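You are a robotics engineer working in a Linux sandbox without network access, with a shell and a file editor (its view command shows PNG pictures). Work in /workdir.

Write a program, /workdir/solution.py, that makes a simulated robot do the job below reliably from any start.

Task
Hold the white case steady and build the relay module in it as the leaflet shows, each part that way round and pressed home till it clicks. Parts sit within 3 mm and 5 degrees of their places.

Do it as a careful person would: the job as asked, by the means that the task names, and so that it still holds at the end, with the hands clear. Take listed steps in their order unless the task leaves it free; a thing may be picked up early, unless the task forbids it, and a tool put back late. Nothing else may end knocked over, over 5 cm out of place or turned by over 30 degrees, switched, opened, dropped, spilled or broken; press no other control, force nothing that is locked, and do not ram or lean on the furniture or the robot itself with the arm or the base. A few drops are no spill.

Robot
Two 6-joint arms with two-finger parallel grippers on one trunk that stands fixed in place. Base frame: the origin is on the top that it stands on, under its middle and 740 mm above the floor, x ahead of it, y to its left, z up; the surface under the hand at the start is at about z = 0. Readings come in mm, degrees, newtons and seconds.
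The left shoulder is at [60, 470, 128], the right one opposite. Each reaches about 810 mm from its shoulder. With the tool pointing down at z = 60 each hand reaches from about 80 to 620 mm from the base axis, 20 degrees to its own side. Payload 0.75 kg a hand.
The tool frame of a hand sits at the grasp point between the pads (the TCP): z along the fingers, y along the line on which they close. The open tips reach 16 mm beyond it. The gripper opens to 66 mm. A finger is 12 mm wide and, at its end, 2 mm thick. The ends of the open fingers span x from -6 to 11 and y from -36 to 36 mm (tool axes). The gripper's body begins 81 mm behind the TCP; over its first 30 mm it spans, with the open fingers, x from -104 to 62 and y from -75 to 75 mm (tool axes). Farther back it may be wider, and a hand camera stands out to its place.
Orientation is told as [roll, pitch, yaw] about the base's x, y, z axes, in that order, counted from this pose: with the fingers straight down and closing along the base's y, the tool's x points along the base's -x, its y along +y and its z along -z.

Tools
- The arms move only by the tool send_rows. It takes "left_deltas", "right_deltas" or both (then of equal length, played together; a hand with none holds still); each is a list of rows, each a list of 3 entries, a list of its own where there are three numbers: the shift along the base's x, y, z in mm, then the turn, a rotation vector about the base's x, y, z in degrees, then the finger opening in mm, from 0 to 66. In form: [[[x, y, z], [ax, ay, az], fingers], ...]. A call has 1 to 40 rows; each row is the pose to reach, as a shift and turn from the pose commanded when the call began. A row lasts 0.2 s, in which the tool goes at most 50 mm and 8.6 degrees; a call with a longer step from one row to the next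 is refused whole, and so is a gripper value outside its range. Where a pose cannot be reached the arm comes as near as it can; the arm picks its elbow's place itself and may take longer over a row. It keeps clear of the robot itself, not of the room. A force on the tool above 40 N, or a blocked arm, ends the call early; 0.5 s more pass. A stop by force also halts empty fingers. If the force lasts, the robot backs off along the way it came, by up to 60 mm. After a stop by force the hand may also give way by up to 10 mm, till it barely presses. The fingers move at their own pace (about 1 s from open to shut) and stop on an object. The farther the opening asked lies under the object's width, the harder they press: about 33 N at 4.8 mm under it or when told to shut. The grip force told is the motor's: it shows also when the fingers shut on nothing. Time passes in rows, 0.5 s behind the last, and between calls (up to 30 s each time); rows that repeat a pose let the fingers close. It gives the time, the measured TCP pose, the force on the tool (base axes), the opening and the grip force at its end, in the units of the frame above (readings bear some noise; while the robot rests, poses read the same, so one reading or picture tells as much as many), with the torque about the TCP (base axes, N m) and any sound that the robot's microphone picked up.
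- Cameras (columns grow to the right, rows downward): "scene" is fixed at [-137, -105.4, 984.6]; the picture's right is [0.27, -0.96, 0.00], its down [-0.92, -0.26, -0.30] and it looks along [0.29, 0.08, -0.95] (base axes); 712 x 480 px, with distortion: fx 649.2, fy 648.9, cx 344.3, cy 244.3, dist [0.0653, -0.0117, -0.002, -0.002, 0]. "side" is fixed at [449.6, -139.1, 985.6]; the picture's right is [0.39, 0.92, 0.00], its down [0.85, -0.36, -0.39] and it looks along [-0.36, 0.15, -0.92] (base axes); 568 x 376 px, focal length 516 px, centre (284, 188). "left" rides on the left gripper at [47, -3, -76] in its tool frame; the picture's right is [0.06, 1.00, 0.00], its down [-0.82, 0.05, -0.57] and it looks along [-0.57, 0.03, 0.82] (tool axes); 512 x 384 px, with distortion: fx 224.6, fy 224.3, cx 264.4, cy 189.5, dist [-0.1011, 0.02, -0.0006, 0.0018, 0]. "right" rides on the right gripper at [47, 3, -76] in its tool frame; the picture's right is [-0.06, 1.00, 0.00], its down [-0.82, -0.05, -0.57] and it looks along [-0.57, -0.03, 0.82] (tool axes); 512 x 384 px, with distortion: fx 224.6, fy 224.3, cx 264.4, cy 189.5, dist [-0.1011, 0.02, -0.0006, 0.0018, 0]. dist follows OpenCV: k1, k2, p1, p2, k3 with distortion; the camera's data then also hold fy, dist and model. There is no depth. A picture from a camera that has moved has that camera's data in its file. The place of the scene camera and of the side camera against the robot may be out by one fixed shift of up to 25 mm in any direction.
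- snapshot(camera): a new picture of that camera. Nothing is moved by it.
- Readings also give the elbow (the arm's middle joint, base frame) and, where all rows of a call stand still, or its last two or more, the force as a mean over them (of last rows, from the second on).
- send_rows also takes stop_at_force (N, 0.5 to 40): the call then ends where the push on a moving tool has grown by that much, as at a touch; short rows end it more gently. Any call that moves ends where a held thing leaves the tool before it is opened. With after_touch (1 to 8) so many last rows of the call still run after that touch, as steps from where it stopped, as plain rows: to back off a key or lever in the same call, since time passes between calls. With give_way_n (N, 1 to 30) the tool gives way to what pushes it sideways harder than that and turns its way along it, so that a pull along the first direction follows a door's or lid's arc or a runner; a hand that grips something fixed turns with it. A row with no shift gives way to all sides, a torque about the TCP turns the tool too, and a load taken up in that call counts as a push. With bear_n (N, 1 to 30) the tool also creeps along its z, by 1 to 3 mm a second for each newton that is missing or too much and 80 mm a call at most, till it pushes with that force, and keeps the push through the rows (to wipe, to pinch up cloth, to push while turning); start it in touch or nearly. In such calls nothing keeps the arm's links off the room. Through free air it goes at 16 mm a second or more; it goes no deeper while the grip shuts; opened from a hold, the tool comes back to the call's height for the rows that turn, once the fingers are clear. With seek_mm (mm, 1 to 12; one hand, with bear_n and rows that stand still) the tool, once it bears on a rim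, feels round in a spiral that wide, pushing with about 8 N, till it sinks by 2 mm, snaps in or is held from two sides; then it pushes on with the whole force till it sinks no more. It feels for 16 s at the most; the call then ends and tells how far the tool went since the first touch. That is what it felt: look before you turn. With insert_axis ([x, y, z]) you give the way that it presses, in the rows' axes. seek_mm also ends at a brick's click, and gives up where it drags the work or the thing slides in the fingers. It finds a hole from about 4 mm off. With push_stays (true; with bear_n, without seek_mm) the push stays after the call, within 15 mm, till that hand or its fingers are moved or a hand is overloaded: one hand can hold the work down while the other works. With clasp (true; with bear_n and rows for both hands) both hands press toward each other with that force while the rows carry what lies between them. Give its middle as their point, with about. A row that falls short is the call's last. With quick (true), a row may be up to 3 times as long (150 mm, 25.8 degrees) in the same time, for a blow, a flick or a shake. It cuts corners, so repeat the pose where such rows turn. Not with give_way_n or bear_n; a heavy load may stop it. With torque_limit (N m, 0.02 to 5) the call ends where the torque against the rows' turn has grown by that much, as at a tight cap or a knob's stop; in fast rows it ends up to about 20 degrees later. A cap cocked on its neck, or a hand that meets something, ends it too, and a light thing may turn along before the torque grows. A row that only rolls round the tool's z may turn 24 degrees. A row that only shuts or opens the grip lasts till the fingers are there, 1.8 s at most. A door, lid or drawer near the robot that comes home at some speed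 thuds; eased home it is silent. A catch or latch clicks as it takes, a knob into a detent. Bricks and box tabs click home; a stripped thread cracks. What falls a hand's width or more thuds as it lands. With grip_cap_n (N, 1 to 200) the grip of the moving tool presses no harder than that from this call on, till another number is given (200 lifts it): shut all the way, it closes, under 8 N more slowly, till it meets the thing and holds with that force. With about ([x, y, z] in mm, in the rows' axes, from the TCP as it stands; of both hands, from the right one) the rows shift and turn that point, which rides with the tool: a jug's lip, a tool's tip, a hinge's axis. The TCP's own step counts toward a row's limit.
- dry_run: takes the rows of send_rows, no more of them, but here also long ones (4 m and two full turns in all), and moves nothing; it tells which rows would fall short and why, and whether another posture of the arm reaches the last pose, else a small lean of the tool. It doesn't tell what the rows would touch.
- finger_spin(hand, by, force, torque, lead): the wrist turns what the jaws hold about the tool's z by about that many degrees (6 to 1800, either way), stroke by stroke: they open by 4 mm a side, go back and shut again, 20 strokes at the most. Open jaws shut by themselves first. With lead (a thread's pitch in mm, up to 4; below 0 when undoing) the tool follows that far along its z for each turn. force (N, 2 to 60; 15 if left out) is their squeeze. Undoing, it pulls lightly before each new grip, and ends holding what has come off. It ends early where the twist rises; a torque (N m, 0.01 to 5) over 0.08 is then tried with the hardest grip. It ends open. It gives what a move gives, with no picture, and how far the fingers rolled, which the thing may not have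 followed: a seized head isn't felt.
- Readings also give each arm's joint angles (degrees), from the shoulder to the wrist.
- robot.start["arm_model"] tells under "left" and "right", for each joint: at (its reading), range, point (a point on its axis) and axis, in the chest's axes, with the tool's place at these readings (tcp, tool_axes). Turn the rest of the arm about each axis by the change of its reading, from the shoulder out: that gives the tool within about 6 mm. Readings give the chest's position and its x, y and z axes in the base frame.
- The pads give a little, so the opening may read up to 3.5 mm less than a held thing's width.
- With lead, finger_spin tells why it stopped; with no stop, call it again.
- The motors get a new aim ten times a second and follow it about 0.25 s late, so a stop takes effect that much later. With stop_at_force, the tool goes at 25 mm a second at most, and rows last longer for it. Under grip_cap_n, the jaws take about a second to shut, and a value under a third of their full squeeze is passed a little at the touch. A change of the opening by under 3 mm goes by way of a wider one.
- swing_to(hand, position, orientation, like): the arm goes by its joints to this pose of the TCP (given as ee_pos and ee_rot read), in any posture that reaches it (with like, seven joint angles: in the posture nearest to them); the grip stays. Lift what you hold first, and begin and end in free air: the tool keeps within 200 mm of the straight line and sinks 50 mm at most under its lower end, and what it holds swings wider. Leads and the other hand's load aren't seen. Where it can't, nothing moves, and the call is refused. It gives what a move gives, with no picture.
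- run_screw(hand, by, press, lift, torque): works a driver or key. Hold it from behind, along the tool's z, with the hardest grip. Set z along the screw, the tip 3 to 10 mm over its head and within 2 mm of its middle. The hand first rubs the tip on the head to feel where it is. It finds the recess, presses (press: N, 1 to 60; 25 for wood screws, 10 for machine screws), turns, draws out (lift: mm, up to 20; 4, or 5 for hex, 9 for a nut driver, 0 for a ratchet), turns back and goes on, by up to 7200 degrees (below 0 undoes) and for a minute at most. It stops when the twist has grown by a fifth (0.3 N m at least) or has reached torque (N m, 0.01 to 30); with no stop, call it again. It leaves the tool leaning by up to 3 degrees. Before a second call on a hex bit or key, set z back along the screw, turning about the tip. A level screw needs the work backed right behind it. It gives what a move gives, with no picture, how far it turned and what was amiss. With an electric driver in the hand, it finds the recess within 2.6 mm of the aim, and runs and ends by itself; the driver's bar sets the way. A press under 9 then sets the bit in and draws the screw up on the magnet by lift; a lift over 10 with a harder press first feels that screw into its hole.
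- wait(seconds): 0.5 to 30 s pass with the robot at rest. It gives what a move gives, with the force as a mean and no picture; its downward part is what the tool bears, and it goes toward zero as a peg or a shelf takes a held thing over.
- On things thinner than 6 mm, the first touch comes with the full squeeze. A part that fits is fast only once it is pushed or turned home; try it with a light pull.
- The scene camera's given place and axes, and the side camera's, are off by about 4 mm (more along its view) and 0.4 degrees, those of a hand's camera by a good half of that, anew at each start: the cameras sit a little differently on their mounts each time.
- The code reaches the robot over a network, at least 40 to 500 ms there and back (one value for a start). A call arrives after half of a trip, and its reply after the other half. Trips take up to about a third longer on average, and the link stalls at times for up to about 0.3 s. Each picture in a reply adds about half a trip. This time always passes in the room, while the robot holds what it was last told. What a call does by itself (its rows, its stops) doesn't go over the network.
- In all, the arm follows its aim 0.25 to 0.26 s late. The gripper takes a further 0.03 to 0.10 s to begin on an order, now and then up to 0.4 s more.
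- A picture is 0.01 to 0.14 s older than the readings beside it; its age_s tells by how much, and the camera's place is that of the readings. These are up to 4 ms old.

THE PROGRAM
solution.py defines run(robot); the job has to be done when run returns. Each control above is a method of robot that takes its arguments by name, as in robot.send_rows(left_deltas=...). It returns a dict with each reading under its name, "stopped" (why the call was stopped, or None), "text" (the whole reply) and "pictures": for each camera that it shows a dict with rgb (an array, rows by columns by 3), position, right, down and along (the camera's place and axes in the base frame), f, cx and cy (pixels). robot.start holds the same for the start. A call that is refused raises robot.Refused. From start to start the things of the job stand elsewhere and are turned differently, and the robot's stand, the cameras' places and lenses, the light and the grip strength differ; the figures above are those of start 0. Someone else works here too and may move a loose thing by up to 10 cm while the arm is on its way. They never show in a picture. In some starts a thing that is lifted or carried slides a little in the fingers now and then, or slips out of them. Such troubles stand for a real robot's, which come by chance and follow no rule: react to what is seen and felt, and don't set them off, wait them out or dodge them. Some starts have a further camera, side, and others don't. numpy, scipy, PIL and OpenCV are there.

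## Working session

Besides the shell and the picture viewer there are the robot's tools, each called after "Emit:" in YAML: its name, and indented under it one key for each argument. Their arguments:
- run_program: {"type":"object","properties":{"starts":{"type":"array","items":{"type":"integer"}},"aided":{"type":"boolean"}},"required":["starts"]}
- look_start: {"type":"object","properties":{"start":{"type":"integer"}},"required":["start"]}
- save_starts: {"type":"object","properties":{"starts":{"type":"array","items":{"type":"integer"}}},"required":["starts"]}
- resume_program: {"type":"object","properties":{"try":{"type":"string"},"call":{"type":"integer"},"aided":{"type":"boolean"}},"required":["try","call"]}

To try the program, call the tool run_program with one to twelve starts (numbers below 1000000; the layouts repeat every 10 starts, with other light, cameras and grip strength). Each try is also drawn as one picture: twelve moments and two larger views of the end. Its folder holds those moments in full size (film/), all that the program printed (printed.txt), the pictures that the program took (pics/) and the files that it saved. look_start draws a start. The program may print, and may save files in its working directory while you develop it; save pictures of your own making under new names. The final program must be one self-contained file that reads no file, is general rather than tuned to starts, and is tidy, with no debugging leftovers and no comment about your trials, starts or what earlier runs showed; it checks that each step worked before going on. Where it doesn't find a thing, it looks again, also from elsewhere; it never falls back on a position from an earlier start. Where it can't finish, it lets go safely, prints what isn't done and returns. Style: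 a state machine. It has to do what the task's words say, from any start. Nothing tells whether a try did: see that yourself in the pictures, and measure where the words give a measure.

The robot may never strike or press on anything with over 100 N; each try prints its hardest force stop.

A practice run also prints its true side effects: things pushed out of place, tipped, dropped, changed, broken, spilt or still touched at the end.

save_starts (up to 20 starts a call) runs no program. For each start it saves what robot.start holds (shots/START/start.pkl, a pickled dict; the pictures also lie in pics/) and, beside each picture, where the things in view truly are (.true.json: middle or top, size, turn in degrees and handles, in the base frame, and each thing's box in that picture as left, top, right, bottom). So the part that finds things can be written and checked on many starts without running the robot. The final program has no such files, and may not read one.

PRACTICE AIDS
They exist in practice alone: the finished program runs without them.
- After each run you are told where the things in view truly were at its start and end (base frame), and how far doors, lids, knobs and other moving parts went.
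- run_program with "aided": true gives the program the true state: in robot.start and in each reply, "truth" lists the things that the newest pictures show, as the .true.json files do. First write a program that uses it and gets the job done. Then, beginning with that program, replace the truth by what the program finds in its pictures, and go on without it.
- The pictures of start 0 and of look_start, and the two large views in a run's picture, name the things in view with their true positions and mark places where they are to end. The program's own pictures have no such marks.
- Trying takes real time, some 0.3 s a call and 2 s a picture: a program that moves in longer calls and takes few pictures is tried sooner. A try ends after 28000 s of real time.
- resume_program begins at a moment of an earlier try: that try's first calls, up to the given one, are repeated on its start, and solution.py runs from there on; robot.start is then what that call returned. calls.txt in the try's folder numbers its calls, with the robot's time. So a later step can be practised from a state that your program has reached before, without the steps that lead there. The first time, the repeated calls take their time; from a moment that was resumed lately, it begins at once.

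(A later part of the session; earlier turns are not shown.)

```bash
cd /workdir; cat src/h_job.py
```

```text
# ----------------------------------------------------------------------------
# The bench: what is where, how the arms get about, and how things are found.
# ----------------------------------------------------------------------------

OTHER = {'left': 'right', 'right': 'left'}
REST_POSES = {'left': pointing((285, 300, 215), -45), 'right': pointing((230, -290, 230), 45)}
LOOKOUT = shift(45, 0, -150)
SCAN = [np.array([x, y], float) for x in (190, 60, -60, 300) for y in (0, -150, 170, -300, 310)]
TABLE = (150, 0), (260, 420)
# How far off a guess may be: in mm and degrees, and in pixels.
WIDE = ([4, 4, 6, 2.5, 2.5, 2], 22)
NEAR = ([3, 3, 3, 1.5, 1.5, 1.5], 14)
STEADY = ([1.5, 1.5, 1.5, 0.2, 0.2, 0.5], 9)
CLOSE = ([1.2, 1.2, 1.2, 0.7, 0.7, 0.7], 7)
JUST_TAKEN = ([0.6, 0.3, 0.8, 0.3, 0.6, 0.3], 6)
HELD_STILL = ([0.15, 0.1, 0.15, 0.1, 0.2, 0.1], 4)
HELD_LOOSE = ([3, 0.2, 5, 0.3, 6, 0.3], 22)
ALL_YAWS = np.arange(0, 360, 12.0)
LOOKALIKES = {'plug': (90, 180, 270), 'orange': (), 'blue': (), 'converter': (), 'fuse': ()}
GOOD_FIT, CLEAR_FIT, GOOD_FIND, GOOD_GLIMPSE = 0.5, 0.62, 0.42, 0.45
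SURE_FIND = {'plug': 0.58, 'hood': 0.62, 'tray': 0.5}


class Missing(Trouble):
    """A thing is not where it should be."""

    def __init__(self, thing):
        super().__init__(f'the {thing.name} is not where it was')
        self.thing = thing


class Moved(Trouble):
    """A thing was found near where it should be."""

    def __init__(self, thing):
        super().__init__(f'the {thing.name} has moved')
        self.thing = thing


class Bench:
    def __init__(self, robot):
        self.link = Link(robot)
        self.arms = self.link.arms
        self.chart = Chart(self.arms)
        self.things = {kind: Thing(kind, kind) for kind in ('tray', 'case', 'board', 'hood', 'leaflet', 'rails')}
        self.case, self.tray = self.things['case'], self.things['tray']
        for name, (x, y) in TRAY_PLACES.items():
            self.things[name] = Thing(name, name.split()[0], shift(x, y, 5), self.tray)
        self.plugs = [Thing(f'plug {k + 1}', 'plug') for k in range(4)]
        self.things.update({plug.name: plug for plug in self.plugs})
        self.hold = self.berth = None

    @property
    def holder(self):
        return self.hold and self.arms[self.hold.hand]

    def lost(self):
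        return [thing for thing in self.things.values()
                if (thing.place is None or thing.astray) and thing.kind not in ('leaflet', 'rails')]

    def toppled(self):
        return [thing for thing in self.things.values() if thing.face]

    def known(self):
        return [thing for thing in self.things.values() if thing.root().place is not None]

    def load(self, arm):
        return next((thing for thing in self.things.values() if thing.host is arm), None)

    def loads(self):
        return [thing for thing in self.things.values() if isinstance(thing.host, Arm)]

    def group(self, thing):
        """The shapes of a thing and of all that sits in it, with their places in its frame."""
        parts = [part for part in self.things.values() if part.host is thing]
        return [(thing.shape, np.eye(4))] + [(part.shape, part.place) for part in parts]

    # -- getting about ---------------------------------------------------------

    def load_balls(self, arm):
        return self.load(arm).balls() if self.load(arm) else NO_BALLS

    def boxes(self, without=()):
        return [box for thing in self.known() if thing not in without and not isinstance(thing.host, Arm)
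                for box in thing.boxes()]

    def room(self, arm, opening=None):
        other = self.arms[OTHER[arm.hand]]
        others = arm_balls(other.hand, other.joints, np.r_[hand_balls(other.gap), self.load_balls(other)])
        return Room(arm.hand, hand_balls(max(arm.gap, opening or 0)), self.boxes(), others + [0, 0, 0, ARM_GAP],
                    self.load_balls(arm))

    def try_to_go(self, arm, pose):
        """Takes the hand to a pose in free air, if there is a free way; an empty hand opens."""
        goal, opening = reachable(arm.hand, pose), None if self.load(arm) else OPEN
        path = None if goal is None else self.room(arm, opening).route(arm.joints, goal)
        if path is not None:
            arm.travel(path, opening)
        return path is not None

    def go(self, arm, pose):
        if not self.try_to_go(arm, pose):
            raise Blocked(f'no free way for the {arm.hand} arm')

    def rest(self, arm):
        if norm(step_between(arm.pose, REST_POSES[arm.hand])) > 30:
            self.go(arm, REST_POSES[arm.hand])

    def leave(self, arm, height):
        """Takes the hand up; where something is in the way there, to wherever it has more room."""
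        room = self.room(arm)
        upward = postures_for(arm.hand, [above(arm.pose, rise) for rise in np.arange(6, height, 6)], arm.joints)
        gaps = room.clearance([arm.joints, *upward])
        if gaps.min() > min(gaps[0], 12) - 2:
            arm.rise(height)
        elif len(path := room.way_out(arm.joints)) > 1:
            arm.follow(spaced(path), speed=10)

    def lookout(self, arm, point, spin):
        """A roomy pose, with the wrist spun by about so much, from which the hand's camera sees a point on the table."""
        room, best = self.room(arm, None if self.load(arm) else OPEN), (-np.inf, None)
        for yaw, pitch in itertools.product(range(-180, 180, 20), (10, -10, -25)):
            pose = pointing((*point, 10), yaw, pitch) @ LOOKOUT
            joints = reachable(arm.hand, pose)
            if joints is not None and joints[4] > 20:
                gap = room.clearance(joints)[0]
                score = min(gap, 50) - 0.15 * abs(abs(joints[5]) - spin) - 0.03 * norm(joints - arm.joints) + 0.3 * pitch
                best = max(best, (score if gap > 20 else -np.inf, pose), key=lambda pair: pair[0])
        return best[1]

    # -- looking ---------------------------------------------------------------

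    def snapshot(self, camera):
        return View(self.link.call('snapshot', camera=camera)['pictures'][camera])

    def overviews(self):
        """A new view from each fixed camera."""
        views = {camera: self.snapshot(camera) for camera in self.link.fixed_cameras}
        for camera, view in views.items():
            view.eye = Eye(self.chart, camera, view.given)
        return list(views.values())

    def look(self, arm):
        view = self.snapshot(arm.hand)
        view.eye = Eye(self.chart, arm.hand, view.given, arm)
        view.fingers = [(shape, inverse(arm.mount)) for shape in finger_shapes(arm.gap)]
        return view

    def calibrate(self, arm):
        """Finds how the hand's camera sits against the open fingers."""
        view = self.snapshot(arm.hand)
        arm.given_mount = inverse(arm.read_pose) @ view.given
        tips, roots = finger_shapes(arm.gap)
        guess = inverse(arm.given_mount)
        found = fit(view, [(tips, np.eye(4))], guess, [2, 2, 3, 0.25, 0.25, 0.25], [(roots, guess)],
                    pivot=arm.given_mount, reach=14)
        arm.mount = inverse(found.pose) if found.support > 0.7 else arm.given_mount
        return found.support > 0.7

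    def measure(self, view, thing, level, guess=None):
        """Fits a thing near where it is expected."""
        camera, arm, (doubt, reach) = inverse(view.pose), view.eye.arm, level
        others = [(other.shape, camera @ other.pose(arm)) for other in self.known()
                  if thing not in (other, other.host) and other.shape and other.kind != 'leaflet']
        guess = camera @ (thing.pose(arm) if guess is None else guess)
        pivot = inverse(thing.place) @ PAD if isinstance(thing.host, Arm) else None
        found = fit(view, self.group(thing), guess, doubt, others, pivot, camera[:3, 2], reach, level is HELD_LOOSE)
        if reach > 10 and pivot is None:
            found = fit(view, self.group(thing), found.pose, CLOSE[0], others, up=camera[:3, 2], reach=CLOSE[1])
        found.seen = view.pose @ found.pose
        return found

    def colours(self, view):
        if view.colours is None:
            loads = [(load.shape, inverse(view.pose) @ load.pose()) for load in self.loads()]
            balls = [arm_balls(arm.hand, arm.joints, hand_balls(arm.gap))
                     for arm in self.arms.values() if arm is not view.eye.arm]
            view.colours = Colours(view, loads, np.concatenate([POST_BALLS, *balls]))
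        return view.colours

    def rate(self, view, thing, guess):
        """Fits a thing near a guess, and tells how well edges and colours bear that out."""
        found = self.measure(view, thing, WIDE, guess)
        pattern = pattern_of(self.group(thing), inverse(found.pose)[:3, 3], -thing.floor, 400)
        (match,), (found.in_sight,) = self.colours(view).scores(pattern, found.pose)
        found.quality = min(found.support, 1.2) * match
        return found

    def rate_all_ways(self, view, thing, guess):
        """The best fit among the ways round in which a thing looks much alike."""
        best = self.rate(view, thing, guess)
        for _ in range(2 if best.quality > 0.2 else 0):
            level = upright(*best.seen[:2, 3], guess[2, 3], yaw_of(best.seen)) if thing.kind == 'plug' else best.seen
            rivals = [self.rate(view, thing, level @ turn(z=angle)) for angle in LOOKALIKES.get(thing.kind, (180,))]
            best, second = sorted([best, *rivals, Fit(None)], key=lambda one: -one.quality)[:2]
            best.lead = best.quality - second.quality
            if not any(best is rival for rival in rivals):
                break
        return best

    def is_taken(self, thing, pose):
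        """Whether another thing is known to lie there."""
        centre = np.r_[apply(pose, [*thing.shape.middle[:2], 6]), 0.0]
        boxes = [box for other in self.known() if other.root() is not thing and other.kind != 'rails'
                 and not isinstance(other.host, Arm) for box in other.boxes()]
        return box_gaps(centre[None], boxes)[0] < 6

    def search(self, view, thing, middle, reach, yaws=ALL_YAWS, count=3):
        """The likeliest places of a thing that lies on the table, the best first."""
        guesses = candidates(self.colours(view), self.group(thing), shift(z=thing.floor), middle, reach, yaws, count)
        guesses = [(score, pose) for score, pose in guesses if not self.is_taken(thing, pose)]
        rate = self.rate_all_ways if yaws is ALL_YAWS else self.rate
        found = [rate(view, thing, pose) for score, pose in guesses if score > max(0.5, guesses[0][0] - 0.25)]
        return sorted(found, key=lambda one: -one.quality)

    def note(self, view, thing, found, charted=True):
        """Takes a fit for true."""
        arm = view.eye.arm
        if isinstance(thing.host, Arm):
            thing.place = arm.mount @ found.pose
        elif thing.host:
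            thing.place = inverse(thing.host.pose(arm)) @ view.pose @ found.pose
        else:
            sighting = Sighting(view, found.pose)
            if charted:
                self.chart.add(thing, sighting)
            if arm:
                thing.seen[arm] = sighting

    def search_near(self, view, thing):
        pose = thing.pose()
        yaws = ALL_YAWS if thing.kind == 'plug' else yaw_of(pose) + np.arange(-24, 25, 8)
        return self.search(view, thing, pose[:2, 3], 40, yaws, 2)

    def track(self, view, thing, level, enough=GOOD_FIT):
        """Follows a thing that should be very near where it was last seen; farther off, where it fits badly there."""
        found = [self.measure(view, thing, level)]
        if found[0].support < enough:
            found += [self.measure(view, thing, WIDE)]
        if found[-1].support < enough and not thing.host:
            found += [one for one in self.search_near(view, thing) if one.quality > GOOD_FIND]
        best = max(found, key=lambda one: one.support)
        if best.support < GOOD_FIT:
            raise Missing(thing)
        self.note(view, thing, best, charted=False)

    def watch(self, view, part, level=HELD_STILL, enough=0.55):
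        """Follows a held part, which can only slide and tip between the pads."""
        found, slid = self.measure(view, part, level), False
        if found.support < enough:
            loose = self.measure(view, part, HELD_LOOSE)
            slid = loose.support > max(found.support + 0.18, GOOD_FIT)
            found = loose if slid else found
        if slid or level is not HELD_STILL:
            self.note(view, part, found)
        return found

    def spot(self, view, thing):
        """Finds a thing again that should lie about where it was."""
        found = [(self.rate_all_ways if thing.kind == 'plug' else self.rate)(view, thing, thing.pose())]
        if found[0].quality < CLEAR_FIT:
            found += self.search_near(view, thing)
        best = max(found, key=lambda one: one.quality)
        if best.quality < (0.6 if best.support > 0.65 else 1) * GOOD_FIND:
            raise Missing(thing)
        self.note(view, thing, best)

    def look_at(self, point, spin):
        """A view of a point from the nearer free hand that can get there."""
        nearer_first = sorted(self.arms.values(), key=lambda arm: norm(shoulder(arm.hand)[:2] - point))
        for arm in sorted(nearer_first, key=lambda arm: bool(self.load(arm))):
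            pose = self.lookout(arm, point, spin)
            if pose is not None and self.try_to_go(arm, pose):
                return self.look(arm)
        return None

    def look_round(self, things, point):
        """Looks round a point for things of one kind, and again from another side at a find that is in doubt."""
        things, kind = list(things), things[0].kind
        for spin in (0, 90):
            view, doubtful = self.look_at(point, spin), []
            for found in self.search(view, things[0], point, 130, count=5 + len(things)) if view else []:
                if things and found.quality > 0.35 and not self.is_taken(things[0], found.seen):
                    is_clear = found.in_sight > 0.55 and (found.lead > 0.08 or kind == 'plug')
                    if is_clear and found.quality > SURE_FIND.get(kind, GOOD_FIND):
                        self.note(view, things.pop(0), found)
                    else:
                        doubtful.append(found)
            if not things or not doubtful:
                return
            point = doubtful[0].seen[:2, 3]

    def stray_colours(self, view, part):
        """The colours of a view for a part that may lie anywhere; the display is told by its screen."""
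        main = NAMES.index('screen') if part.kind == 'display' else part.shape.colours[0]
        bodies = [(thing.shape, inverse(view.pose) @ thing.pose(view.eye.arm)) for thing in self.known() if thing.shape]
        return self.colours(view).for_stray(FAMILY[main], bodies)

    def glimpses(self, view, part, middle, reach):
        """Scores and points where a part's colours show that may have toppled, the best first."""
        colours, level = self.stray_colours(view, part), np.eye(4)
        found = [(score, pose[:2, 3]) for face in (0, 1) for score, pose
                 in candidates(colours, [(lying(part.kind, face), level)], level, [*middle, 6], reach, ALL_YAWS[::2], 2)]
        return sorted(found, key=lambda pair: -pair[0])

    def ground_at(self, point):
        """What a part that fell on a point lies on, and how high."""
        for host in (self.tray, self.things['hood']):
            if host in self.known() and not isinstance(host.host, Arm):
                pose = host.pose()
                if box_gaps(np.array([[*point, pose[2, 3] + 5, 0]]), host.boxes())[0] < 0:
                    return host, pose[2, 3] + host.shape.high[2]
        return None, 0.0

    def rate_lying(self, view, part, face, guess):
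        part.face = face
        found = self.rate(view, part, guess)
        found.face = face
        return found

    def ways_of_lying(self, view, part, point):
        """The likeliest ways in which a part lies near a point, on any of its faces."""
        view.colours, level, found = self.stray_colours(view, part), np.eye(4), []
        middle = [*point, self.ground_at(point)[1]]
        for face in range(len(FACES)):
            for _, pose in candidates(view.colours, [(lying(part.kind, face), level)], level, middle, 24, ALL_YAWS, 1):
                found += [self.rate_lying(view, part, face, pose @ turn(z=angle)) for angle in (0, 90, 180, 270)]
        return sorted(found, key=lambda one: -one.quality)[:5]

    def hunt(self, parts, point):
        """Looks round a point for a part that may have toppled, and then right at it from two sides."""
        part, view, views, ways = parts[0], self.look_at(point, 0), [], []
        score, point = next(iter(self.glimpses(view, part, point, 130) if view else []), (0, None))
        for spin in (90, 0) if score > GOOD_GLIMPSE else ():
            view = self.look_at(point, spin)
            if found := view and self.ways_of_lying(view, part, point):
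                views, ways, point = views + [view], ways + found, found[0].seen[:2, 3]
        rated = [[self.rate_lying(view, part, way.face, way.seen) for view in views] for way in ways]
        fits = max(rated, key=lambda fits: sum(one.quality for one in fits), default=[])
        if sum(one.quality for one in fits) > 2 * GOOD_FIND:
            best, view = max(zip(fits, views), key=lambda pair: pair[0].quality)
            part.face, part.host = best.face, self.ground_at(best.seen[:2, 3])[0]
            self.note(view, part, best)

    def find(self, things, views):
        """Finds things of one kind by a hand's camera: where the fixed cameras suggest, else all over the table."""
        points = [(0.5, thing.pose()[:2, 3]) for thing in things if thing.place is not None]
        may_topple, hints = any(thing.may_topple for thing in things), []
        for thing in things:
            thing.put(None, None)
        for view in views:
            if may_topple:
                points += self.glimpses(view, things[0], *TABLE)[:2]
            else:
                hints += [(found, view) for found in self.search(view, things[0], *TABLE, count=3 + len(things))]
        points += [(found.quality, found.seen[:2, 3]) for found, _ in hints] + [(0.25, spot) for spot in SCAN]
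        tried = []
        for point in [point for quality, point in sorted(points, key=lambda pair: -pair[0]) if quality >= 0.25]:
            left = [thing for thing in things if thing.place is None]
            covered = tried + [thing.pose()[:2, 3] for thing in things if thing not in left]
            if left and all(norm(point - other) > 35 for other in covered):
                tried.append(point)
                (self.hunt if may_topple else self.look_round)(left, point)
        for thing, view in itertools.product(things, views):
            if thing.place is None:
                raise Trouble(f'the {thing.name} is nowhere to be seen')
            for found in [found for found, source in hints if source is view]:
                error = step_between(thing.pose(), view.pose @ found.pose)
                is_same = norm(error[:2]) < 20 + norm(thing.shape.high) / 2 and norm(error[3:]) < 15
                if is_same and found.quality > GOOD_FIND:
                    self.chart.confirm(thing, Sighting(view, found.pose))
                    break

    def find_leaflet(self, views):
        leaflet = self.things['leaflet']
        found = [(found, view) for view in views
                 for found in self.search(view, leaflet, (450, 0), (170, 220), np.arange(-132, -47, 6.0))]
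        best, view = max(found, key=lambda pair: pair[0].quality, default=(None, None))
        if best and best.quality > GOOD_FIND:
            self.note(view, leaflet, best)
        return leaflet.place is not None
```

```bash
cd /workdir; cat src/k_job.py src/g_things.py
```

```text
# ----------------------------------------------------------------------------
# The job, as a state machine.
# ----------------------------------------------------------------------------

State = Enum('State', 'SURVEY FIND CHOOSE MAKE_ROOM RELAY SET_DOWN STAND_UP HOLD PICK ALIGN PRESS RELEASE RECOVER '
                      'FINISH GIVE_UP END')
TRIES_A_STEP = 10
REPEATS = 10


class Job(Worker):
    """Each state is a method that does its work, checks it, and returns the next state."""

    def __init__(self, robot):
        super().__init__(robot)
        self.state, self.step, self.plan, self.target = State.SURVEY, STEPS[0], Plan(), None
        self.done, self.pops_before = {}, {}
        self.tries = self.misfits = self.slides = self.relays = self.repeats = self.clicks_before = 0
        self.trouble = self.last_place = None

    def run(self):
        while self.state is not State.END:
            try:
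                self.state = getattr(self, 'on_' + self.state.name.lower())()
            except Trouble as trouble:
                print(f'{self.state.name}: {trouble}')
                self.tries, self.trouble = self.tries + 1, trouble
                self.spurn(trouble)
                self.state = State.GIVE_UP if self.tries > TRIES_A_STEP + 4 else State.RECOVER
        undone = [step.name for step in STEPS if step.name not in self.done]
        undone += ['a part that came loose again'] * self.is_any_loose()
        print('Not done: ' + ', '.join(undone) if undone else 'The module is built.')

    @property
    def part(self):
        return self.plan.take.thing

    def spurn(self, trouble):
        """Marks the grasps that have led to a trouble, so that the next plan prefers others."""
        if self.state in (State.ALIGN, State.PRESS) and (isinstance(trouble, Blocked) or self.misfits > 1):
            self.spurned += [self.plan.take.grasp, self.plan.hold.grasp]
        elif self.latest and (isinstance(trouble, Blocked) or self.tries > 1):
            self.spurned += [self.latest.grasp]
        self.latest = None

    def has_clicked(self):
        """Whether the part has clicked; a latch that lets go and takes again also clicks."""
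        clicks, pops = self.link.clicks - self.clicks_before, self.link.pops - self.pops_before[self.step.name]
        return clicks > pops or (clicks > 0 and self.offset(self.step, self.part)[0] < 3)

    def is_any_loose(self):
        return self.link.clicks - self.link.pops < len(self.done)

    def next_step(self):
        """The leaflet's next step; but first any part within reach that may have come loose since it was pressed."""
        done, pops = STEPS[:len(self.done)], self.link.pops if self.is_any_loose() else 0
        within_reach = list(itertools.dropwhile(lambda step: step.kind != 'hood', done)) or done[::-1]
        doubtful = [step for step in within_reach if self.pops_before[step.name] < pops]
        if doubtful and self.repeats < REPEATS and not self.loads():
            return doubtful[0]
        return next(iter(STEPS[len(done):]), None)

    def parts_for(self, step):
        """The parts that would do for a step."""
        part = self.done.get(step.name) or self.load(self.arms[step.hand]) or self.things.get(step.name)
        spare = [plug for plug in self.plugs if plug not in self.done.values()]
        return [part] if part else [plug for plug in spare if plug.host] or spare

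    def remedy(self, step, parts, score):
        """A state that would make a tight step roomier, and its target; that is None where nothing would help."""
        room = self.room_for([step])
        if room < ENOUGH / (1 + self.slides) and self.slides < 4:
            alike = [other for other in STEPS if other.kind == step.kind and other.name not in self.done]
            if slide := self.roomier_place(alike or [step]) or self.roomier_place([step]):
                return State.MAKE_ROOM, slide
        if room <= (2 + self.relays) * score or parts[0].host is self.case:
            return None, None
        relay = self.handier_place(step, parts, score) if self.relays < 4 else None
        score, parts = (relay[0].score, [relay[0].thing]) if relay else (score, parts)
        if step.kind == 'plug' and score < ENOUGH / 2 and self.slides < 6:
            for slide in filter(None, (self.way_clear(plug) for plug in parts if plug.host is None)):
                if slide[1].score > 2 * score:
                    return State.MAKE_ROOM, slide
        return State.RELAY, relay

    def follow_case(self):
        """The case's berth is where it stood at first, or where someone else has put it since."""
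        here = self.case.pose().copy()
        if self.berth is None or (self.last_place is not None and norm((here - self.last_place)[:2, 3]) > 25):
            self.berth = here
        self.last_place = here

    def clear_hands(self):
        for arm in sorted(self.arms.values(), key=lambda arm: arm is self.holder):
            if arm is self.holder:
                self.free_case()
            self.rest(arm)

    def on_survey(self):
        for arm in self.arms.values():
            self.rest(arm)
            self.calibrate(arm)
        return State.FIND

    def on_find(self):
        """Finds whatever has no known place."""
        self.clear_hands()
        views = self.overviews()
        if self.things['leaflet'].place is None and not self.find_leaflet(views):
            self.find_leaflet([self.look(arm) for arm in self.arms.values()])
        for kind in dict.fromkeys(thing.kind for thing in self.lost()):
            self.find([thing for thing in self.lost() if thing.kind == kind], views)
        board, rails = self.things['board'], self.things['rails']
        if rails.place is None:
            rails.put(None, above(board.pose(), -board.floor))
        return State.CHOOSE

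    def on_choose(self):
        if self.tries > TRIES_A_STEP:
            return State.FINISH
        if self.lost():
            return State.FIND
        if self.toppled():
            return State.SET_DOWN if self.loads() else State.STAND_UP
        step = self.step = self.next_step()
        if step is None:
            return State.FINISH
        if step.is_sideways:
            self.clear_hands()
        self.follow_case()
        parts = self.parts_for(step)
        self.plan = self.best_plan(step, parts)
        is_badly_held = self.misfits > 2 or self.plan.score < ENOUGH / 3
        if any(is_badly_held or part.host.hand != step.hand for part in self.loads()):
            return State.SET_DOWN
        if self.plan.score < ENOUGH and not isinstance(parts[0].host, Arm):
            remedy, self.target = self.remedy(step, parts, self.plan.score)
            if self.target:
                return remedy
        if self.plan.take:
            return State.HOLD
        if step.name in self.done:
            self.pops_before[step.name] = self.link.pops
        self.case.astray, parts[0].root().astray = self.tries % 3 == 1, self.tries % 3 == 1 and not self.loads()
        raise Trouble(f'there is no room to put the {step.name} in')

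    def on_make_room(self):
        place, hold = self.target
        self.clear_hands()
        self.slides += 1
        self.grasp(hold)
        self.last_place = None
        self.draw(hold, place)
        return State.CHOOSE

    def on_relay(self):
        pick, host, place = self.target
        self.clear_hands()
        self.pick(pick)
        self.relays += 1
        self.lay(pick.thing, host, place)
        return State.CHOOSE

    def on_set_down(self):
        """Lays a part that is badly held on the table, to take it afresh."""
        self.clear_hands()
        for part in self.loads():
            self.lay(part, *self.spare_place(part))
        self.misfits = 0
        return State.CHOOSE

    def on_stand_up(self):
        """Takes a toppled part one move nearer to standing on the table, and then looks how it lies."""
        self.clear_hands()
        part = self.toppled()[0]
        pick, place = self.righting(part)
        self.pick(pick)
        self.lay(part, None, place)
        part.fall()
        self.tries += 1
        return State.CHOOSE

    def on_hold(self):
        if self.plan.hold is not self.hold:
            self.clear_hands()
            self.hold_case(self.plan.hold)
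        return State.PICK

    def on_pick(self):
        step, part = self.step, self.part
        self.clicks_before, self.pops_before[step.name] = self.link.clicks, self.link.pops
        self.repeats += step.name in self.done
        if part.host is self.case:
            self.grasp(self.plan.take)
            part.put(self.arms[step.hand], inverse(self.arms[step.hand].pose) @ part.pose(self.arms[step.hand]))
            return State.PRESS
        if not isinstance(part.host, Arm):
            if step.hides_case:
                self.preview(step, self.plan.take.grasp)
            self.pick(self.plan.take)
        return State.ALIGN

    def on_align(self):
        self.line_up(self.step, self.part)
        return State.PRESS

    def on_press(self):
        step, part = self.step, self.part
        (self.press_sideways if step.is_sideways else self.press_down)(step, part, self.has_clicked)
        if self.has_clicked() or step.name in self.done:
            return State.RELEASE
        if step.is_sideways and self.offset(step, part)[0] < 1.6 and self.is_near_home(step, part, 2.5):
            self.link.clicks += 1  # a click that falls between two calls is not heard
            return State.RELEASE
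        self.misfits += 1
        raise Trouble(f'the {part.name} did not click home')

    def on_release(self):
        step, part, arm, is_new = self.step, self.part, self.part.host, self.step.name not in self.done
        part.put(self.case, step.home)
        self.done[step.name] = part
        self.tries = self.misfits = self.slides = self.relays = 0
        self.spurned = []
        self.let_go(arm, GRIPS[step.kind])
        if not self.looks_seated(arm, step, part) and is_new:
            print(f'the {part.name} does not seem to sit right')
            self.pops_before[step.name] = -1
        return State.CHOOSE

    def on_recover(self):
        """Takes stock after a trouble: what is still held, and what has to be looked for."""
        self.link.call('wait', seconds=1)
        for arm in self.arms.values():
            part = self.load(arm)
            if part and arm.gap < part.grip().width / 2:
                if self.is_near_home(self.step, part, 3):
                    part.put(self.case, self.step.short_of_home(self.offset(self.step, part)[0]))
                else:
                    part.fall()
            elif part and self.done.get(self.step.name) is part:
                return State.RELEASE
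        for arm in self.arms.values():
            if arm is not self.holder:
                self.retreat(arm, self.step)
        if self.hold and (self.times_spurned(self.hold.grasp) or not self.hold.grip.is_met_by(self.holder.gap)):
            self.clear_hands()
        if isinstance(self.trouble, Missing):
            thing = self.trouble.thing
            (thing.root() if self.tries % 2 or thing.host is self.case else thing).astray = True
        return State.CHOOSE

    def on_finish(self):
        if self.loads():
            return State.SET_DOWN
        self.clear_hands()
        if self.berth is None or self.case in self.lost() or not self.is_astray(self.case.pose()) or self.slides > 9:
            return State.END
        self.target = self.way_back()
        return State.MAKE_ROOM if self.target else State.END

    def on_give_up(self):
        """Lowers what a hand still holds until it touches, and takes both hands clear, as far as they will go."""
        for arm in self.arms.values():
            with suppress(Trouble):
                if self.load(arm):
                    arm.aim_at(above(arm.aim, -arm.pose[2, 3]), stop_at_force=10, free=False)
                    self.load(arm).fall()
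            with suppress(Trouble):
                arm.grip(min(arm.gap + 14, OPEN))
                self.leave(arm, STANDOFF)
                self.rest(arm)
        return State.END


def run(robot):
    Job(robot).run()
# ----------------------------------------------------------------------------
# The things of the job, and the leaflet's steps.
# ----------------------------------------------------------------------------

DOWN, TO_BACK, TO_FRONT = np.array([0.0, 0, -1]), np.array([0.0, 1, 0]), np.array([0.0, -1, 0])
BOARD_Z = 8.0
SOCKET_Z = BOARD_Z + 4.4
HOOD_Z = BOARD_Z + 2.1
PLUG_Z = BOARD_Z + 7.5
RAIL_HEIGHT = 12.0

TRAY_PLACES = {'orange relay 1': (-71.2, 30), 'blue relay 1': (-23.2, 30), 'blue relay 2': (24.8, 30),
               'orange relay 2': (72.8, 30), 'radio': (-75, -30), 'converter': (-31, -30),
               'fuse': (7, -30), 'display': (67, -30)}


@dataclass(eq=False)
class Grip:
    """Where the fingers take a thing, in its frame."""
    width: float
    opening: float       # before and after the hold
    middle: tuple        # x and y of the pads
    tips_z: float
    yaws: tuple          # directions in which the hand may face
    pitches: tuple       # leans of the hand, the best first
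    slack: float = 3.5   # by how much the width may be off

    def grasps(self):
        """Every grasp, with a small cost for being less handy."""
        return [(grasp_pose(self, yaw, pitch), 0.03 * rank)
                for yaw in self.yaws for rank, pitch in enumerate(self.pitches)]

    def is_met_by(self, gap):
        return abs(gap - self.width + 1) < self.slack


@dataclass
class Step:
    """One part's way home, in the case's frame."""
    name: str
    kind: str
    hand: str
    home: np.ndarray
    axis: np.ndarray
    depth: float         # from meeting the rim to home

    @property
    def is_sideways(self):
        return self.axis is not DOWN

    @property
    def hides_case(self):
        return self.kind in ('board', 'hood')

    def short_of_home(self, gap):
        return shift(*-self.axis * gap) @ self.home


LEANS = (0, -6, -12, -18, -24, -30, -36, 8, 16, 24)
GRIPS = {
    'left ear': Grip(24, 44, (-89.3, 0), 4.0, (0, 180), (-45, -50, -40, -54, -34, -28, -22, 22, 28, 34)),
    'right ear': Grip(24, 44, (89.3, 0), 4.0, (180, 0), (-45, -50, -40, -54, -34, -28, -22, 22, 28, 34)),
    'board': Grip(14, 30, (5.6, 0), 14.0, (90, -90), LEANS + (30,)),
    'hood': Grip(56, 66, (0, 0), 26.0, (0, 180), LEANS + (30,)),
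    'orange': Grip(29, 43, (0, 0), 16.5, (0, 180), LEANS),
    'blue': Grip(29, 43, (0, 0), 14.0, (0, 180), LEANS),
    'converter': Grip(32, 46, (0, 0), 13.0, (0, 180), LEANS),
    'radio': Grip(32, 46, (0, 0), 14.0, (0, 180), LEANS),
    'fuse': Grip(22, 36, (0, 0), 13.0, (0, 180), LEANS),
    'display': Grip(38, 52, (0, 0), 9.5, (0, 180), LEANS),
    'plug': Grip(22, 36, (0, -5), 4.0, (90, -90), LEANS),
}
STEPS = (
    [Step('board', 'board', 'left', shift(z=BOARD_Z), DOWN, 14 - BOARD_Z)]
    + [Step(name, name.split()[0], 'right', shift(x, 0, SOCKET_Z), DOWN, 5.5)
       for name, x in (('orange relay 1', -63), ('blue relay 1', -46), ('blue relay 2', -29),
                       ('orange relay 2', -12), ('converter', 27), ('fuse', 63), ('radio', 46))]
    + [Step('hood', 'hood', 'left', shift(z=HOOD_Z), DOWN, 36),
       Step('display', 'display', 'right', shift(36, 0, HOOD_Z + 41.8), DOWN, 6.5)]
    + [Step('front left plug', 'plug', 'right', upright(-36, -47.3, PLUG_Z, 0), TO_BACK, 8),
       Step('front right plug', 'plug', 'left', upright(36, -47.3, PLUG_Z, 0), TO_BACK, 8),
       Step('back right plug', 'plug', 'left', upright(36, 47.3, PLUG_Z, 180), TO_FRONT, 8),
       Step('back left plug', 'plug', 'right', upright(-36, 47.3, PLUG_Z, 180), TO_FRONT, 8)])

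BULKS = {
    'case': [(-80, 80, -46, 46, 0, 14), (-102, 102, -12, 12, 0, 14)],
    'board': [(-76.5, 76.5, -42.5, 42.5, 0, 1.6), (-72.5, 71, -18, 18, 0, 10.1), (-1.4, 12.6, -20, 20, 0, 31.7)]
    + [(x - 13, x + 13, y - 7, y + 7, 0, 20.4) for x in (-36, 36) for y in (-35.5, 35.5)],
    'rails': [(-50, 50, -48, 48, 0, 12)],
}


def grasp_pose(grip, yaw, pitch):
    """The tool's pose in the thing's frame."""
    tool = pointing((0, 0, 0), yaw, pitch)
    pad, corners = apply(tool, [3.0, 0, 10]), apply(tool, [[-1.8, 0, 16], [8.4, 0, 16]])
    return shift(grip.middle[0] - pad[0], grip.middle[1] - pad[1], grip.tips_z - corners[:, 2].min()) @ tool


class Thing:
    """A thing lies by itself, sits in another, or is held by an arm: its host.

    A part that has toppled has the shape, and the frame, of the way it lies.
    """

    def __init__(self, name, kind, place=None, host=None):
        self.name, self.kind, self.face, self.may_topple = name, kind, 0, host is not None
        self.floor = RAIL_HEIGHT if kind == 'board' else 0.0
        self.put(host, place)

    @property
    def shape(self):
        return lying(self.kind, self.face)

    def grip(self, yaws=(0, 180), pitches=LEANS):
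        if not self.face:
            return GRIPS[self.kind]
        (x, _, z), width = self.shape.pieces[0][1].mean(axis=(0, 1)), 2 * self.shape.high[1]
        return Grip(width, width + 14, (max(x, self.shape.low[0] + 10.5), 0), max(z - 7, 2.5), yaws, pitches)

    def put(self, host, place):
        self.host, self.place = host, place
        self.seen, self.site, self.astray = {}, None, False

    def fall(self):
        """It has left the hand, and has to be looked for below it."""
        pose = self.pose()
        self.put(None, upright(*pose[:2, 3], 0, yaw_of(pose)))
        self.floor, self.astray, self.may_topple = 0.0, True, self.kind not in ('board', 'hood')

    def pose(self, arm=None):
        """Its pose; for an arm, as that arm's camera last saw it."""
        if isinstance(self.host, Thing):
            return self.host.pose(arm) @ self.place
        if self.host:
            return self.host.pose @ self.place
        return self.seen[arm].pose() if arm in self.seen else self.place

    def root(self):
        return self.host.root() if isinstance(self.host, Thing) else self

    def bulk(self):
        if self.kind in BULKS:
            return [(np.array(b[::2], float), np.array(b[1::2], float)) for b in BULKS[self.kind]]
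        return [(self.shape.low, self.shape.high)]

    def boxes(self):
        if self.kind == 'leaflet':
            sheet = self.pose() @ shift(0, -96, 0) @ turn(x=62)
            return [(sheet, np.array([-210.0, 0, -120]), np.array([210.0, 300, 0]))]
        return [(self.pose(), low, high) for low, high in self.bulk()]

    def balls(self):
        """Balls that fill it, in its host's frame."""
        found = []
        for low, high in self.bulk():
            radius = np.clip((high - low).min() / 2, 5, 12)
            inset = np.minimum(0.75 * radius, (high - low) / 2)
            ticks = [np.linspace(a, b, int(np.ceil((b - a) / 28)) + 1) for a, b in zip(low + inset, high - inset)]
            found += [[*centre, radius] for centre in itertools.product(*ticks)]
        return placed(self.place, np.array(found))
```

```bash
cd /workdir; cat src/i_plan.py
```

```text
# ----------------------------------------------------------------------------
# Planning: the grasps and holds that leave both arms most room.
# ----------------------------------------------------------------------------

STANDOFF = 50.0
DOWN_PUSHES, PLUG_PUSHES = (6, 10, 14), (6, 9, 12, 15, 18, 21)
ROOMY, ENOUGH = 16.0, 5.0
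STEADINESS = (20, 42, 60), (0.2, 0.4, 1.0)  # by the elbow's angle: a stretched arm moves in jerks
CASE_SHIFTS = [(0, 0)] + [(r * np.cos(a), r * np.sin(a)) for r in (18, 33, 50, 68, 86)
                          for a in np.radians([0, -30, 30, -60, 60, -90, 90, 180])]
FEET = np.array([[0.0, 0, 0], [60, 470, 0], [60, -470, 0]])
CASE_TURNS = (0, -10, 10, -19, 19)
PINCH_LEANS = (-24, -36, 24, 32, 0)
SPARE_SPOTS = [(x, y) for x in (90, 140, 40, 190, 290) for y in (-130, -180, -230, -280, 130, 180, 230)]


def viewpoint(grasp):
    """Where the hand first looks at what it is going to grasp."""
    return above(grasp @ shift(z=-45), 18)


def way_in(grasp):
    return [grasp, above(grasp, STANDOFF), viewpoint(grasp)]


def way_along(first, last):
    """The poses of a hand that takes a thing, draws it over the table and lets go."""
    return way_in(first) + [first, last, above(last, STANDOFF)]


@dataclass
class Option:
    """One way for a hand to take a part or to hold the case."""
    score: float
    hand: str
    grip: Grip
    grasp: np.ndarray
    thing: Thing
    balls: np.ndarray    # the room that the arm takes meanwhile


@dataclass
class Plan:
    score: float = 0.0
    take: Option = None
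    hold: Option = None


def best_first(options):
    return sorted(options, key=lambda option: -option.score)


def paired(takes, holds):
    """The take and the hold that leave most room, also between the two arms."""
    best, takes = Plan(), best_first(takes)[:24]
    for hold in best_first(holds):
        for take in itertools.takewhile(lambda take: take.score * hold.score / ROOMY > best.score, takes):
            gap = min(1.5 * (ball_gaps(take.balls, hold.balls).min() + 2 - ARM_GAP), ROOMY)
            best = best_first([best, Plan(take.score * hold.score * gap / ROOMY ** 2, take, hold)])[0]
    return best


@contextmanager
def supposing(thing, place, host=None):
    """Lets a thing lie elsewhere, in thought."""
    real = thing.host, thing.place
    thing.host, thing.place = host, place
    try:
        yield
    finally:
        thing.host, thing.place = real


class Planner(Bench):
    def __init__(self, robot):
        super().__init__(robot)
        self.spurned, self.latest = [], None

    def times_spurned(self, grasp):
        return sum(np.allclose(grasp, other) for other in self.spurned)

    def weigh(self, hand, grip, thing, choices, shared=None, force=NO_FORCE):
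        """Scores choices of (grasp, cost, poses that it needs) by their least gap; fingers need less than the rest.

        The poses come in runs of three, within which the forearm should not roll over. The first so many poses
        are shared with the other arm; a force is made in the first one.
        """
        solved = [(grasp, cost, poses, postures) for grasp, cost, poses in choices
                  if len(postures := postures_for(hand, poses)) == len(poses)]
        if not solved:
            return []
        grasps, costs, poses, postures = map(np.array, zip(*solved))
        room, finger = Room(hand, HAND_BALLS, self.boxes([thing])), np.r_[TIP_BALLS, ROOT_BALLS]
        fingers = np.r_[both_fingers(finger, grip.width), both_fingers(finger, grip.opening)]
        balls, weights = placed(poses, fingers), np.where(fingers[:, 2] > -20, 8, 3)
        gaps = np.minimum(box_gaps(balls, room.boxes), ball_gaps(balls, room.balls) - 3) * weights
        to_limits = np.minimum(postures - JOINT_LOW, JOINT_HIGH - postures).min(axis=2)
        slack = np.minimum(np.abs(postures[..., 4]) - 8, to_limits - 3)
        clear = room.clearance(postures.reshape(-1, 6)).reshape(slack.shape)
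        aims = np.array([[joints + bend(hand, joints, force)] for joints in postures[:, 0]])
        as_read = np.concatenate([postures, aims], axis=1).reshape(-1, 6) - self.arms[hand].offsets
        to_post = ball_gaps(arm_balls(hand, as_read, HAND_BALLS), POST_BALLS).reshape(len(poses), -1).min(axis=1) - 1
        scores = np.minimum(np.min([gaps.min(axis=2), 2.5 * slack, clear], axis=(0, 2)), 2 * to_post).clip(0, ROOMY)
        rolls = np.ptp(postures[..., 3].reshape(len(poses), -1, 3), axis=2).max(axis=1)
        scores *= (1 - costs) * np.interp(postures[:, 0, 2], *STEADINESS) * np.where(rolls > 90, 0.4, 1)
        options = []
        for score, grasp, joints, aim in zip(scores, grasps, postures, aims):
            if score > 0:
                taken = arm_balls(hand, np.r_[joints[:shared], aim], hand_balls(grip.opening)).reshape(-1, 4)
                taken = taken[np.linalg.norm(taken[:, :2] - self.case.pose()[:2, 3], axis=1) < 280]
                score *= 0.4 ** self.times_spurned(grasp)
                options.append(Option(score, hand, grip, grasp, thing, taken))
        return best_first(options)

    def leeway(self, option):
        """How freely the robot, which keeps its hands off its own feet, lets a hand take a thing where it lies."""
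        arm, pose, opening = self.arms[option.hand], option.thing.pose() @ option.grasp, option.grip.opening
        balls = placed(pose, hand_balls(opening))
        gap = min(box_gaps(balls, BASE_PLATES).min(), ball_gaps(balls, POST_BALLS[:2]).min() - 4)
        inward = unit(min(FEET - pose[:3, 3] * [1, 1, 0], key=norm)) + DOWN / 2
        for margin, share in ((8, 1.0), (3, 0.5), (0, 0.2)):
            tests = (arm.may_reach(above(shift(*margin * inward) @ pose, rise), opening) for rise in (30, 0))
            if gap > margin + 26 or (gap > margin - 10 and all(tests)):
                return share
        return 0.0

    def allowed(self, options):
        """The options that the robot allows, scored by their leeway, until enough of them have full leeway."""
        found, free = [], 0
        for option in best_first(options):
            share = self.leeway(option) if free < 12 else 0.0
            option.score, free = share * option.score, free + (share == 1)
            found += [option] * (share > 0)
        return best_first(found)

    def push(self, step):
        """The force that a step usually needs."""
        return (PLUG_PUSHES[3] if step.is_sideways else DOWN_PUSHES[1]) * self.case.pose()[:3, :3] @ step.axis

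    def takes(self, step, part=None):
        """Ways to bring a part home."""
        grip, case = GRIPS[step.kind], self.case.pose()
        before = case @ step.short_of_home(step.depth + 8)
        in_hand = part is not None and isinstance(part.host, Arm)
        choices = [(grasp, cost, [case @ step.home @ grasp, before @ grasp, above(before @ grasp, 35)]
                    + (way_in(part.pose() @ grasp) if part and not in_hand else []))
                   for grasp, cost in ([(inverse(part.place), 0)] if in_hand else grip.grasps())]
        options = self.weigh(step.hand, grip, part, choices, force=self.push(step))
        carried = [Thing(step.name, step.kind, above(before, height)).balls() for height in (0, 35)]
        for option in options:
            option.balls = np.concatenate([option.balls, *carried])
        return self.allowed(options) if part and not in_hand and part.root() is not self.case else options

    def reaches(self, part, grips):
        """Ways for either hand to take a part, only to lay it elsewhere."""
        options = []
        for hand, grip in itertools.product(HANDS, grips):
            choices = [(grasp, cost, way_in(part.pose() @ grasp)) for grasp, cost in grip.grasps()]
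            options += self.weigh(hand, grip, part, choices)
        return best_first(options)

    def picks(self, part, grips=None):
        return self.allowed(self.reaches(part, grips or [part.grip()]))[:6]

    def ear_holds(self, hand, place=None, force=NO_FORCE):
        """Ways to hold the case where it is, or to draw it to a place."""
        grip, here = GRIPS[hand + ' ear'], self.case.pose()
        choices = [(grasp, cost / 3, way_in(here @ grasp) if place is None else way_along(here @ grasp, place @ grasp))
                   for grasp, cost in grip.grasps()]
        return self.weigh(hand, grip, self.case, choices, 1, force)

    def holds(self, step):
        return self.ear_holds(OTHER[step.hand], force=-self.push(step) * step.is_sideways)

    def best_plan(self, step, parts):
        """The best plan for a step; the present hold is kept where it will do."""
        takes = [take for part in parts for take in self.takes(step, part)]
        if self.hold and self.hold.hand != step.hand and not step.is_sideways:
            plan = paired(takes, [self.hold])
            if plan.score > 0.6 * self.hold.score:
                return plan
        return paired(takes, self.holds(step)) if takes else Plan()

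    def is_clear(self, thing, margin):
        """Whether a thing, with what sits in it, keeps a margin from all else."""
        own = [other for other in self.known() if other.root() is thing]
        balls = np.concatenate([placed(other.pose() @ inverse(other.place), other.balls()) for other in own])
        fixed = np.r_[POST_BALLS, BASE_BALLS]
        return min(box_gaps(balls, BASE_PLATES + self.boxes(own)).min(), ball_gaps(balls, fixed).min()) > margin

    def room_for(self, steps, floor=0.0):
        """The least score that the case's place allows the steps; it stops counting at a floor."""
        least = ROOMY
        for step in steps:
            takes = self.takes(step) if least > floor else []
            least = min(least, paired(takes, self.holds(step)).score if takes and takes[0].score > floor else 0)
        return least

    def roomier_place(self, steps):
        """A place for the case near its first one where the steps have more room, and a hold to slide it there."""
        here, best, most = self.case.pose(), None, max(1.5 * self.room_for(steps), ENOUGH / 2)
        places = [stepped(self.berth, np.array([x, y, 0, 0, 0, yaw])) for x, y in CASE_SHIFTS for yaw in CASE_TURNS]
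        for place in sorted(places, key=lambda place: norm(step_between(here, place) * [1, 1, 1, 1, 1, 1.8])):
            if best and most > ENOUGH * (1.2 if self.is_astray(place) else 2):
                continue
            with supposing(self.case, place):
                score = self.room_for(steps, most) if self.is_clear(self.case, 10) else 0
            if score > most and (hold := self.sliding_hold(place)):
                best, most = (place, hold), 1.2 * score
        return best

    def sliding_hold(self, place):
        holds = [hold for hand in HANDS for hold in self.ear_holds(hand, place)]
        return best_first(holds)[0] if holds else None

    def is_astray(self, place):
        """Whether a place is too far from the case's first one to leave the case there."""
        step = step_between(self.berth, place)
        return norm(step[:2]) > 37 or abs(step[5]) > 23

    def way_back(self):
        """A free place for the case, nearer to its first one, and a hold to slide it there."""
        for share in (0.15, 0.3, 0.0, 0.45):
            place = stepped(self.berth, share * step_between(self.berth, self.case.pose()))
            with supposing(self.case, place):
                is_free = self.is_clear(self.case, 5)
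            if is_free and (hold := self.sliding_hold(place)):
                return place, hold
        return None

    def way_clear(self, plug):
        """A place to draw a plug to that is hemmed in, and a hold to pinch it by.

        The pinch takes what lies farthest from the robot's nearest foot, or else the plug's two ends.
        """
        here = plug.pose()
        outward = unit(min(here[:3, 3] - FEET, key=norm)) @ here[:3, :3]
        facing = np.degrees(np.arctan2(outward[1], outward[0]))
        grips = [Grip(24, 46, out * outward[:2], 1.5, (facing, facing + 180), PINCH_LEANS, 12) for out in (3, 6, 9, 12)]
        grips.append(Grip(26, 38, (0, 0), 1.5, (0, 180), PINCH_LEANS, 12))
        for length, angle in itertools.product((65, 45, 25), (0, -40, 40, -80, 80)):
            place, holds = here @ shift(*apply(turn(z=angle), length * outward)), []
            with supposing(plug, place):
                is_free = self.is_clear(plug, length / 3)
            for hand, grip in itertools.product(HANDS, grips * bool(is_free)):
                choices = [(grasp, cost + 0.05 * norm(grip.middle), way_along(here @ grasp, place @ grasp))
                           for grasp, cost in grip.grasps()]
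                holds += self.weigh(hand, grip, plug, choices)
            if holds := self.allowed(holds):
                return place, holds[0]
        return None

    def free_places(self, part, attitude=np.eye(4)):
        """Where a part may be laid, as host and place, spot by spot: a plug on the fitted hood, or on the table."""
        hood, here, yaws = self.things['hood'], part.pose(), range(0, 360, 30)
        is_hood_free = hood.host is self.case and not any(plug.host is hood for plug in self.plugs)
        if part.kind == 'plug' and not part.face and is_hood_free:
            yield [(hood, upright(-22, 0, hood.shape.high[2], yaw)) for yaw in yaws]
        for spot in sorted(SPARE_SPOTS, key=lambda spot: norm(here[:2, 3] - spot)):
            places = []
            for place in [upright(*spot, 0, yaw_of(here) + yaw) @ attitude for yaw in yaws]:
                with supposing(part, place):
                    places += [(None, place)] * bool(self.is_clear(part, 30))
            yield places

    def laying(self, pick, host, place):
        """The score for laying a part down with the grasp that took it."""
        part = pick.thing
        with supposing(part, place, host):
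            options = self.weigh(pick.hand, pick.grip, part, [(pick.grasp, 0, way_in(part.pose() @ pick.grasp))])
        return options[0].score if options else 0.0

    def spare_place(self, part):
        """A place where the hand can lay what it holds."""
        pick = Option(ROOMY, part.host.hand, part.grip(), inverse(part.place), part, NO_BALLS)
        for places in self.free_places(part):
            best = max(places, key=lambda place: self.laying(pick, *place), default=None)
            if best and self.laying(pick, *best) > ENOUGH:
                return best
        raise Trouble(f'there is no room to lay the {part.name} down')

    def handier_place(self, step, parts, score):
        """A way to take one of the parts, the most awkward first, and a place from which it is easier to bring home."""
        holds, most, best = self.holds(step), 1.5 * score, None
        for picks in sorted(filter(None, map(self.picks, parts)), key=lambda picks: picks[0].score):
            part = picks[0].thing
            for places in self.free_places(part):
                for host, place in places:
                    with supposing(part, place, host):
                        onward = paired(self.takes(step, part), holds).score
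                    for pick in picks if onward > most else []:
                        score = onward * pick.score * self.laying(pick, host, place) / ROOMY ** 2
                        if score > most:
                            most, best = score, (pick, host, place)
                if best and most > 0.3 * picks[0].score * self.room_for([step]) / ROOMY:
                    break
            if best:
                return best
        return None

    def righting(self, part):
        """A way to take a toppled part, and a place: a quarter turn nearer to upright, or else handier for that."""
        steep = [part.grip((180,), (-50, -54, -45)), part.grip((0,), (40, 36, 45))]
        for is_turned in (False,) if part.host else (True, False):
            picks, best = self.picks(part, steep if is_turned else None), (0.0, None, None)
            attitude = resting(part.shape, QUARTER_TURN) if is_turned else np.eye(4)
            for places in self.free_places(part, attitude) if picks else ():
                for _, place in places:
                    with supposing(part, place):
                        onward = ROOMY if is_turned else max([0] + [way.score for way in self.reaches(part, steep)])
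                    for pick in picks if onward > ENOUGH else ():
                        score = onward * pick.score * self.laying(pick, None, place) / ROOMY ** 2
                        best = max(best, (score, pick, place), key=lambda way: way[0])
                if best[0] > 0.6 * picks[0].score:
                    break
            if best[0] > is_turned * ENOUGH:
                return best[1:]
        raise Trouble(f'there is no room to stand the {part.name} up')
```

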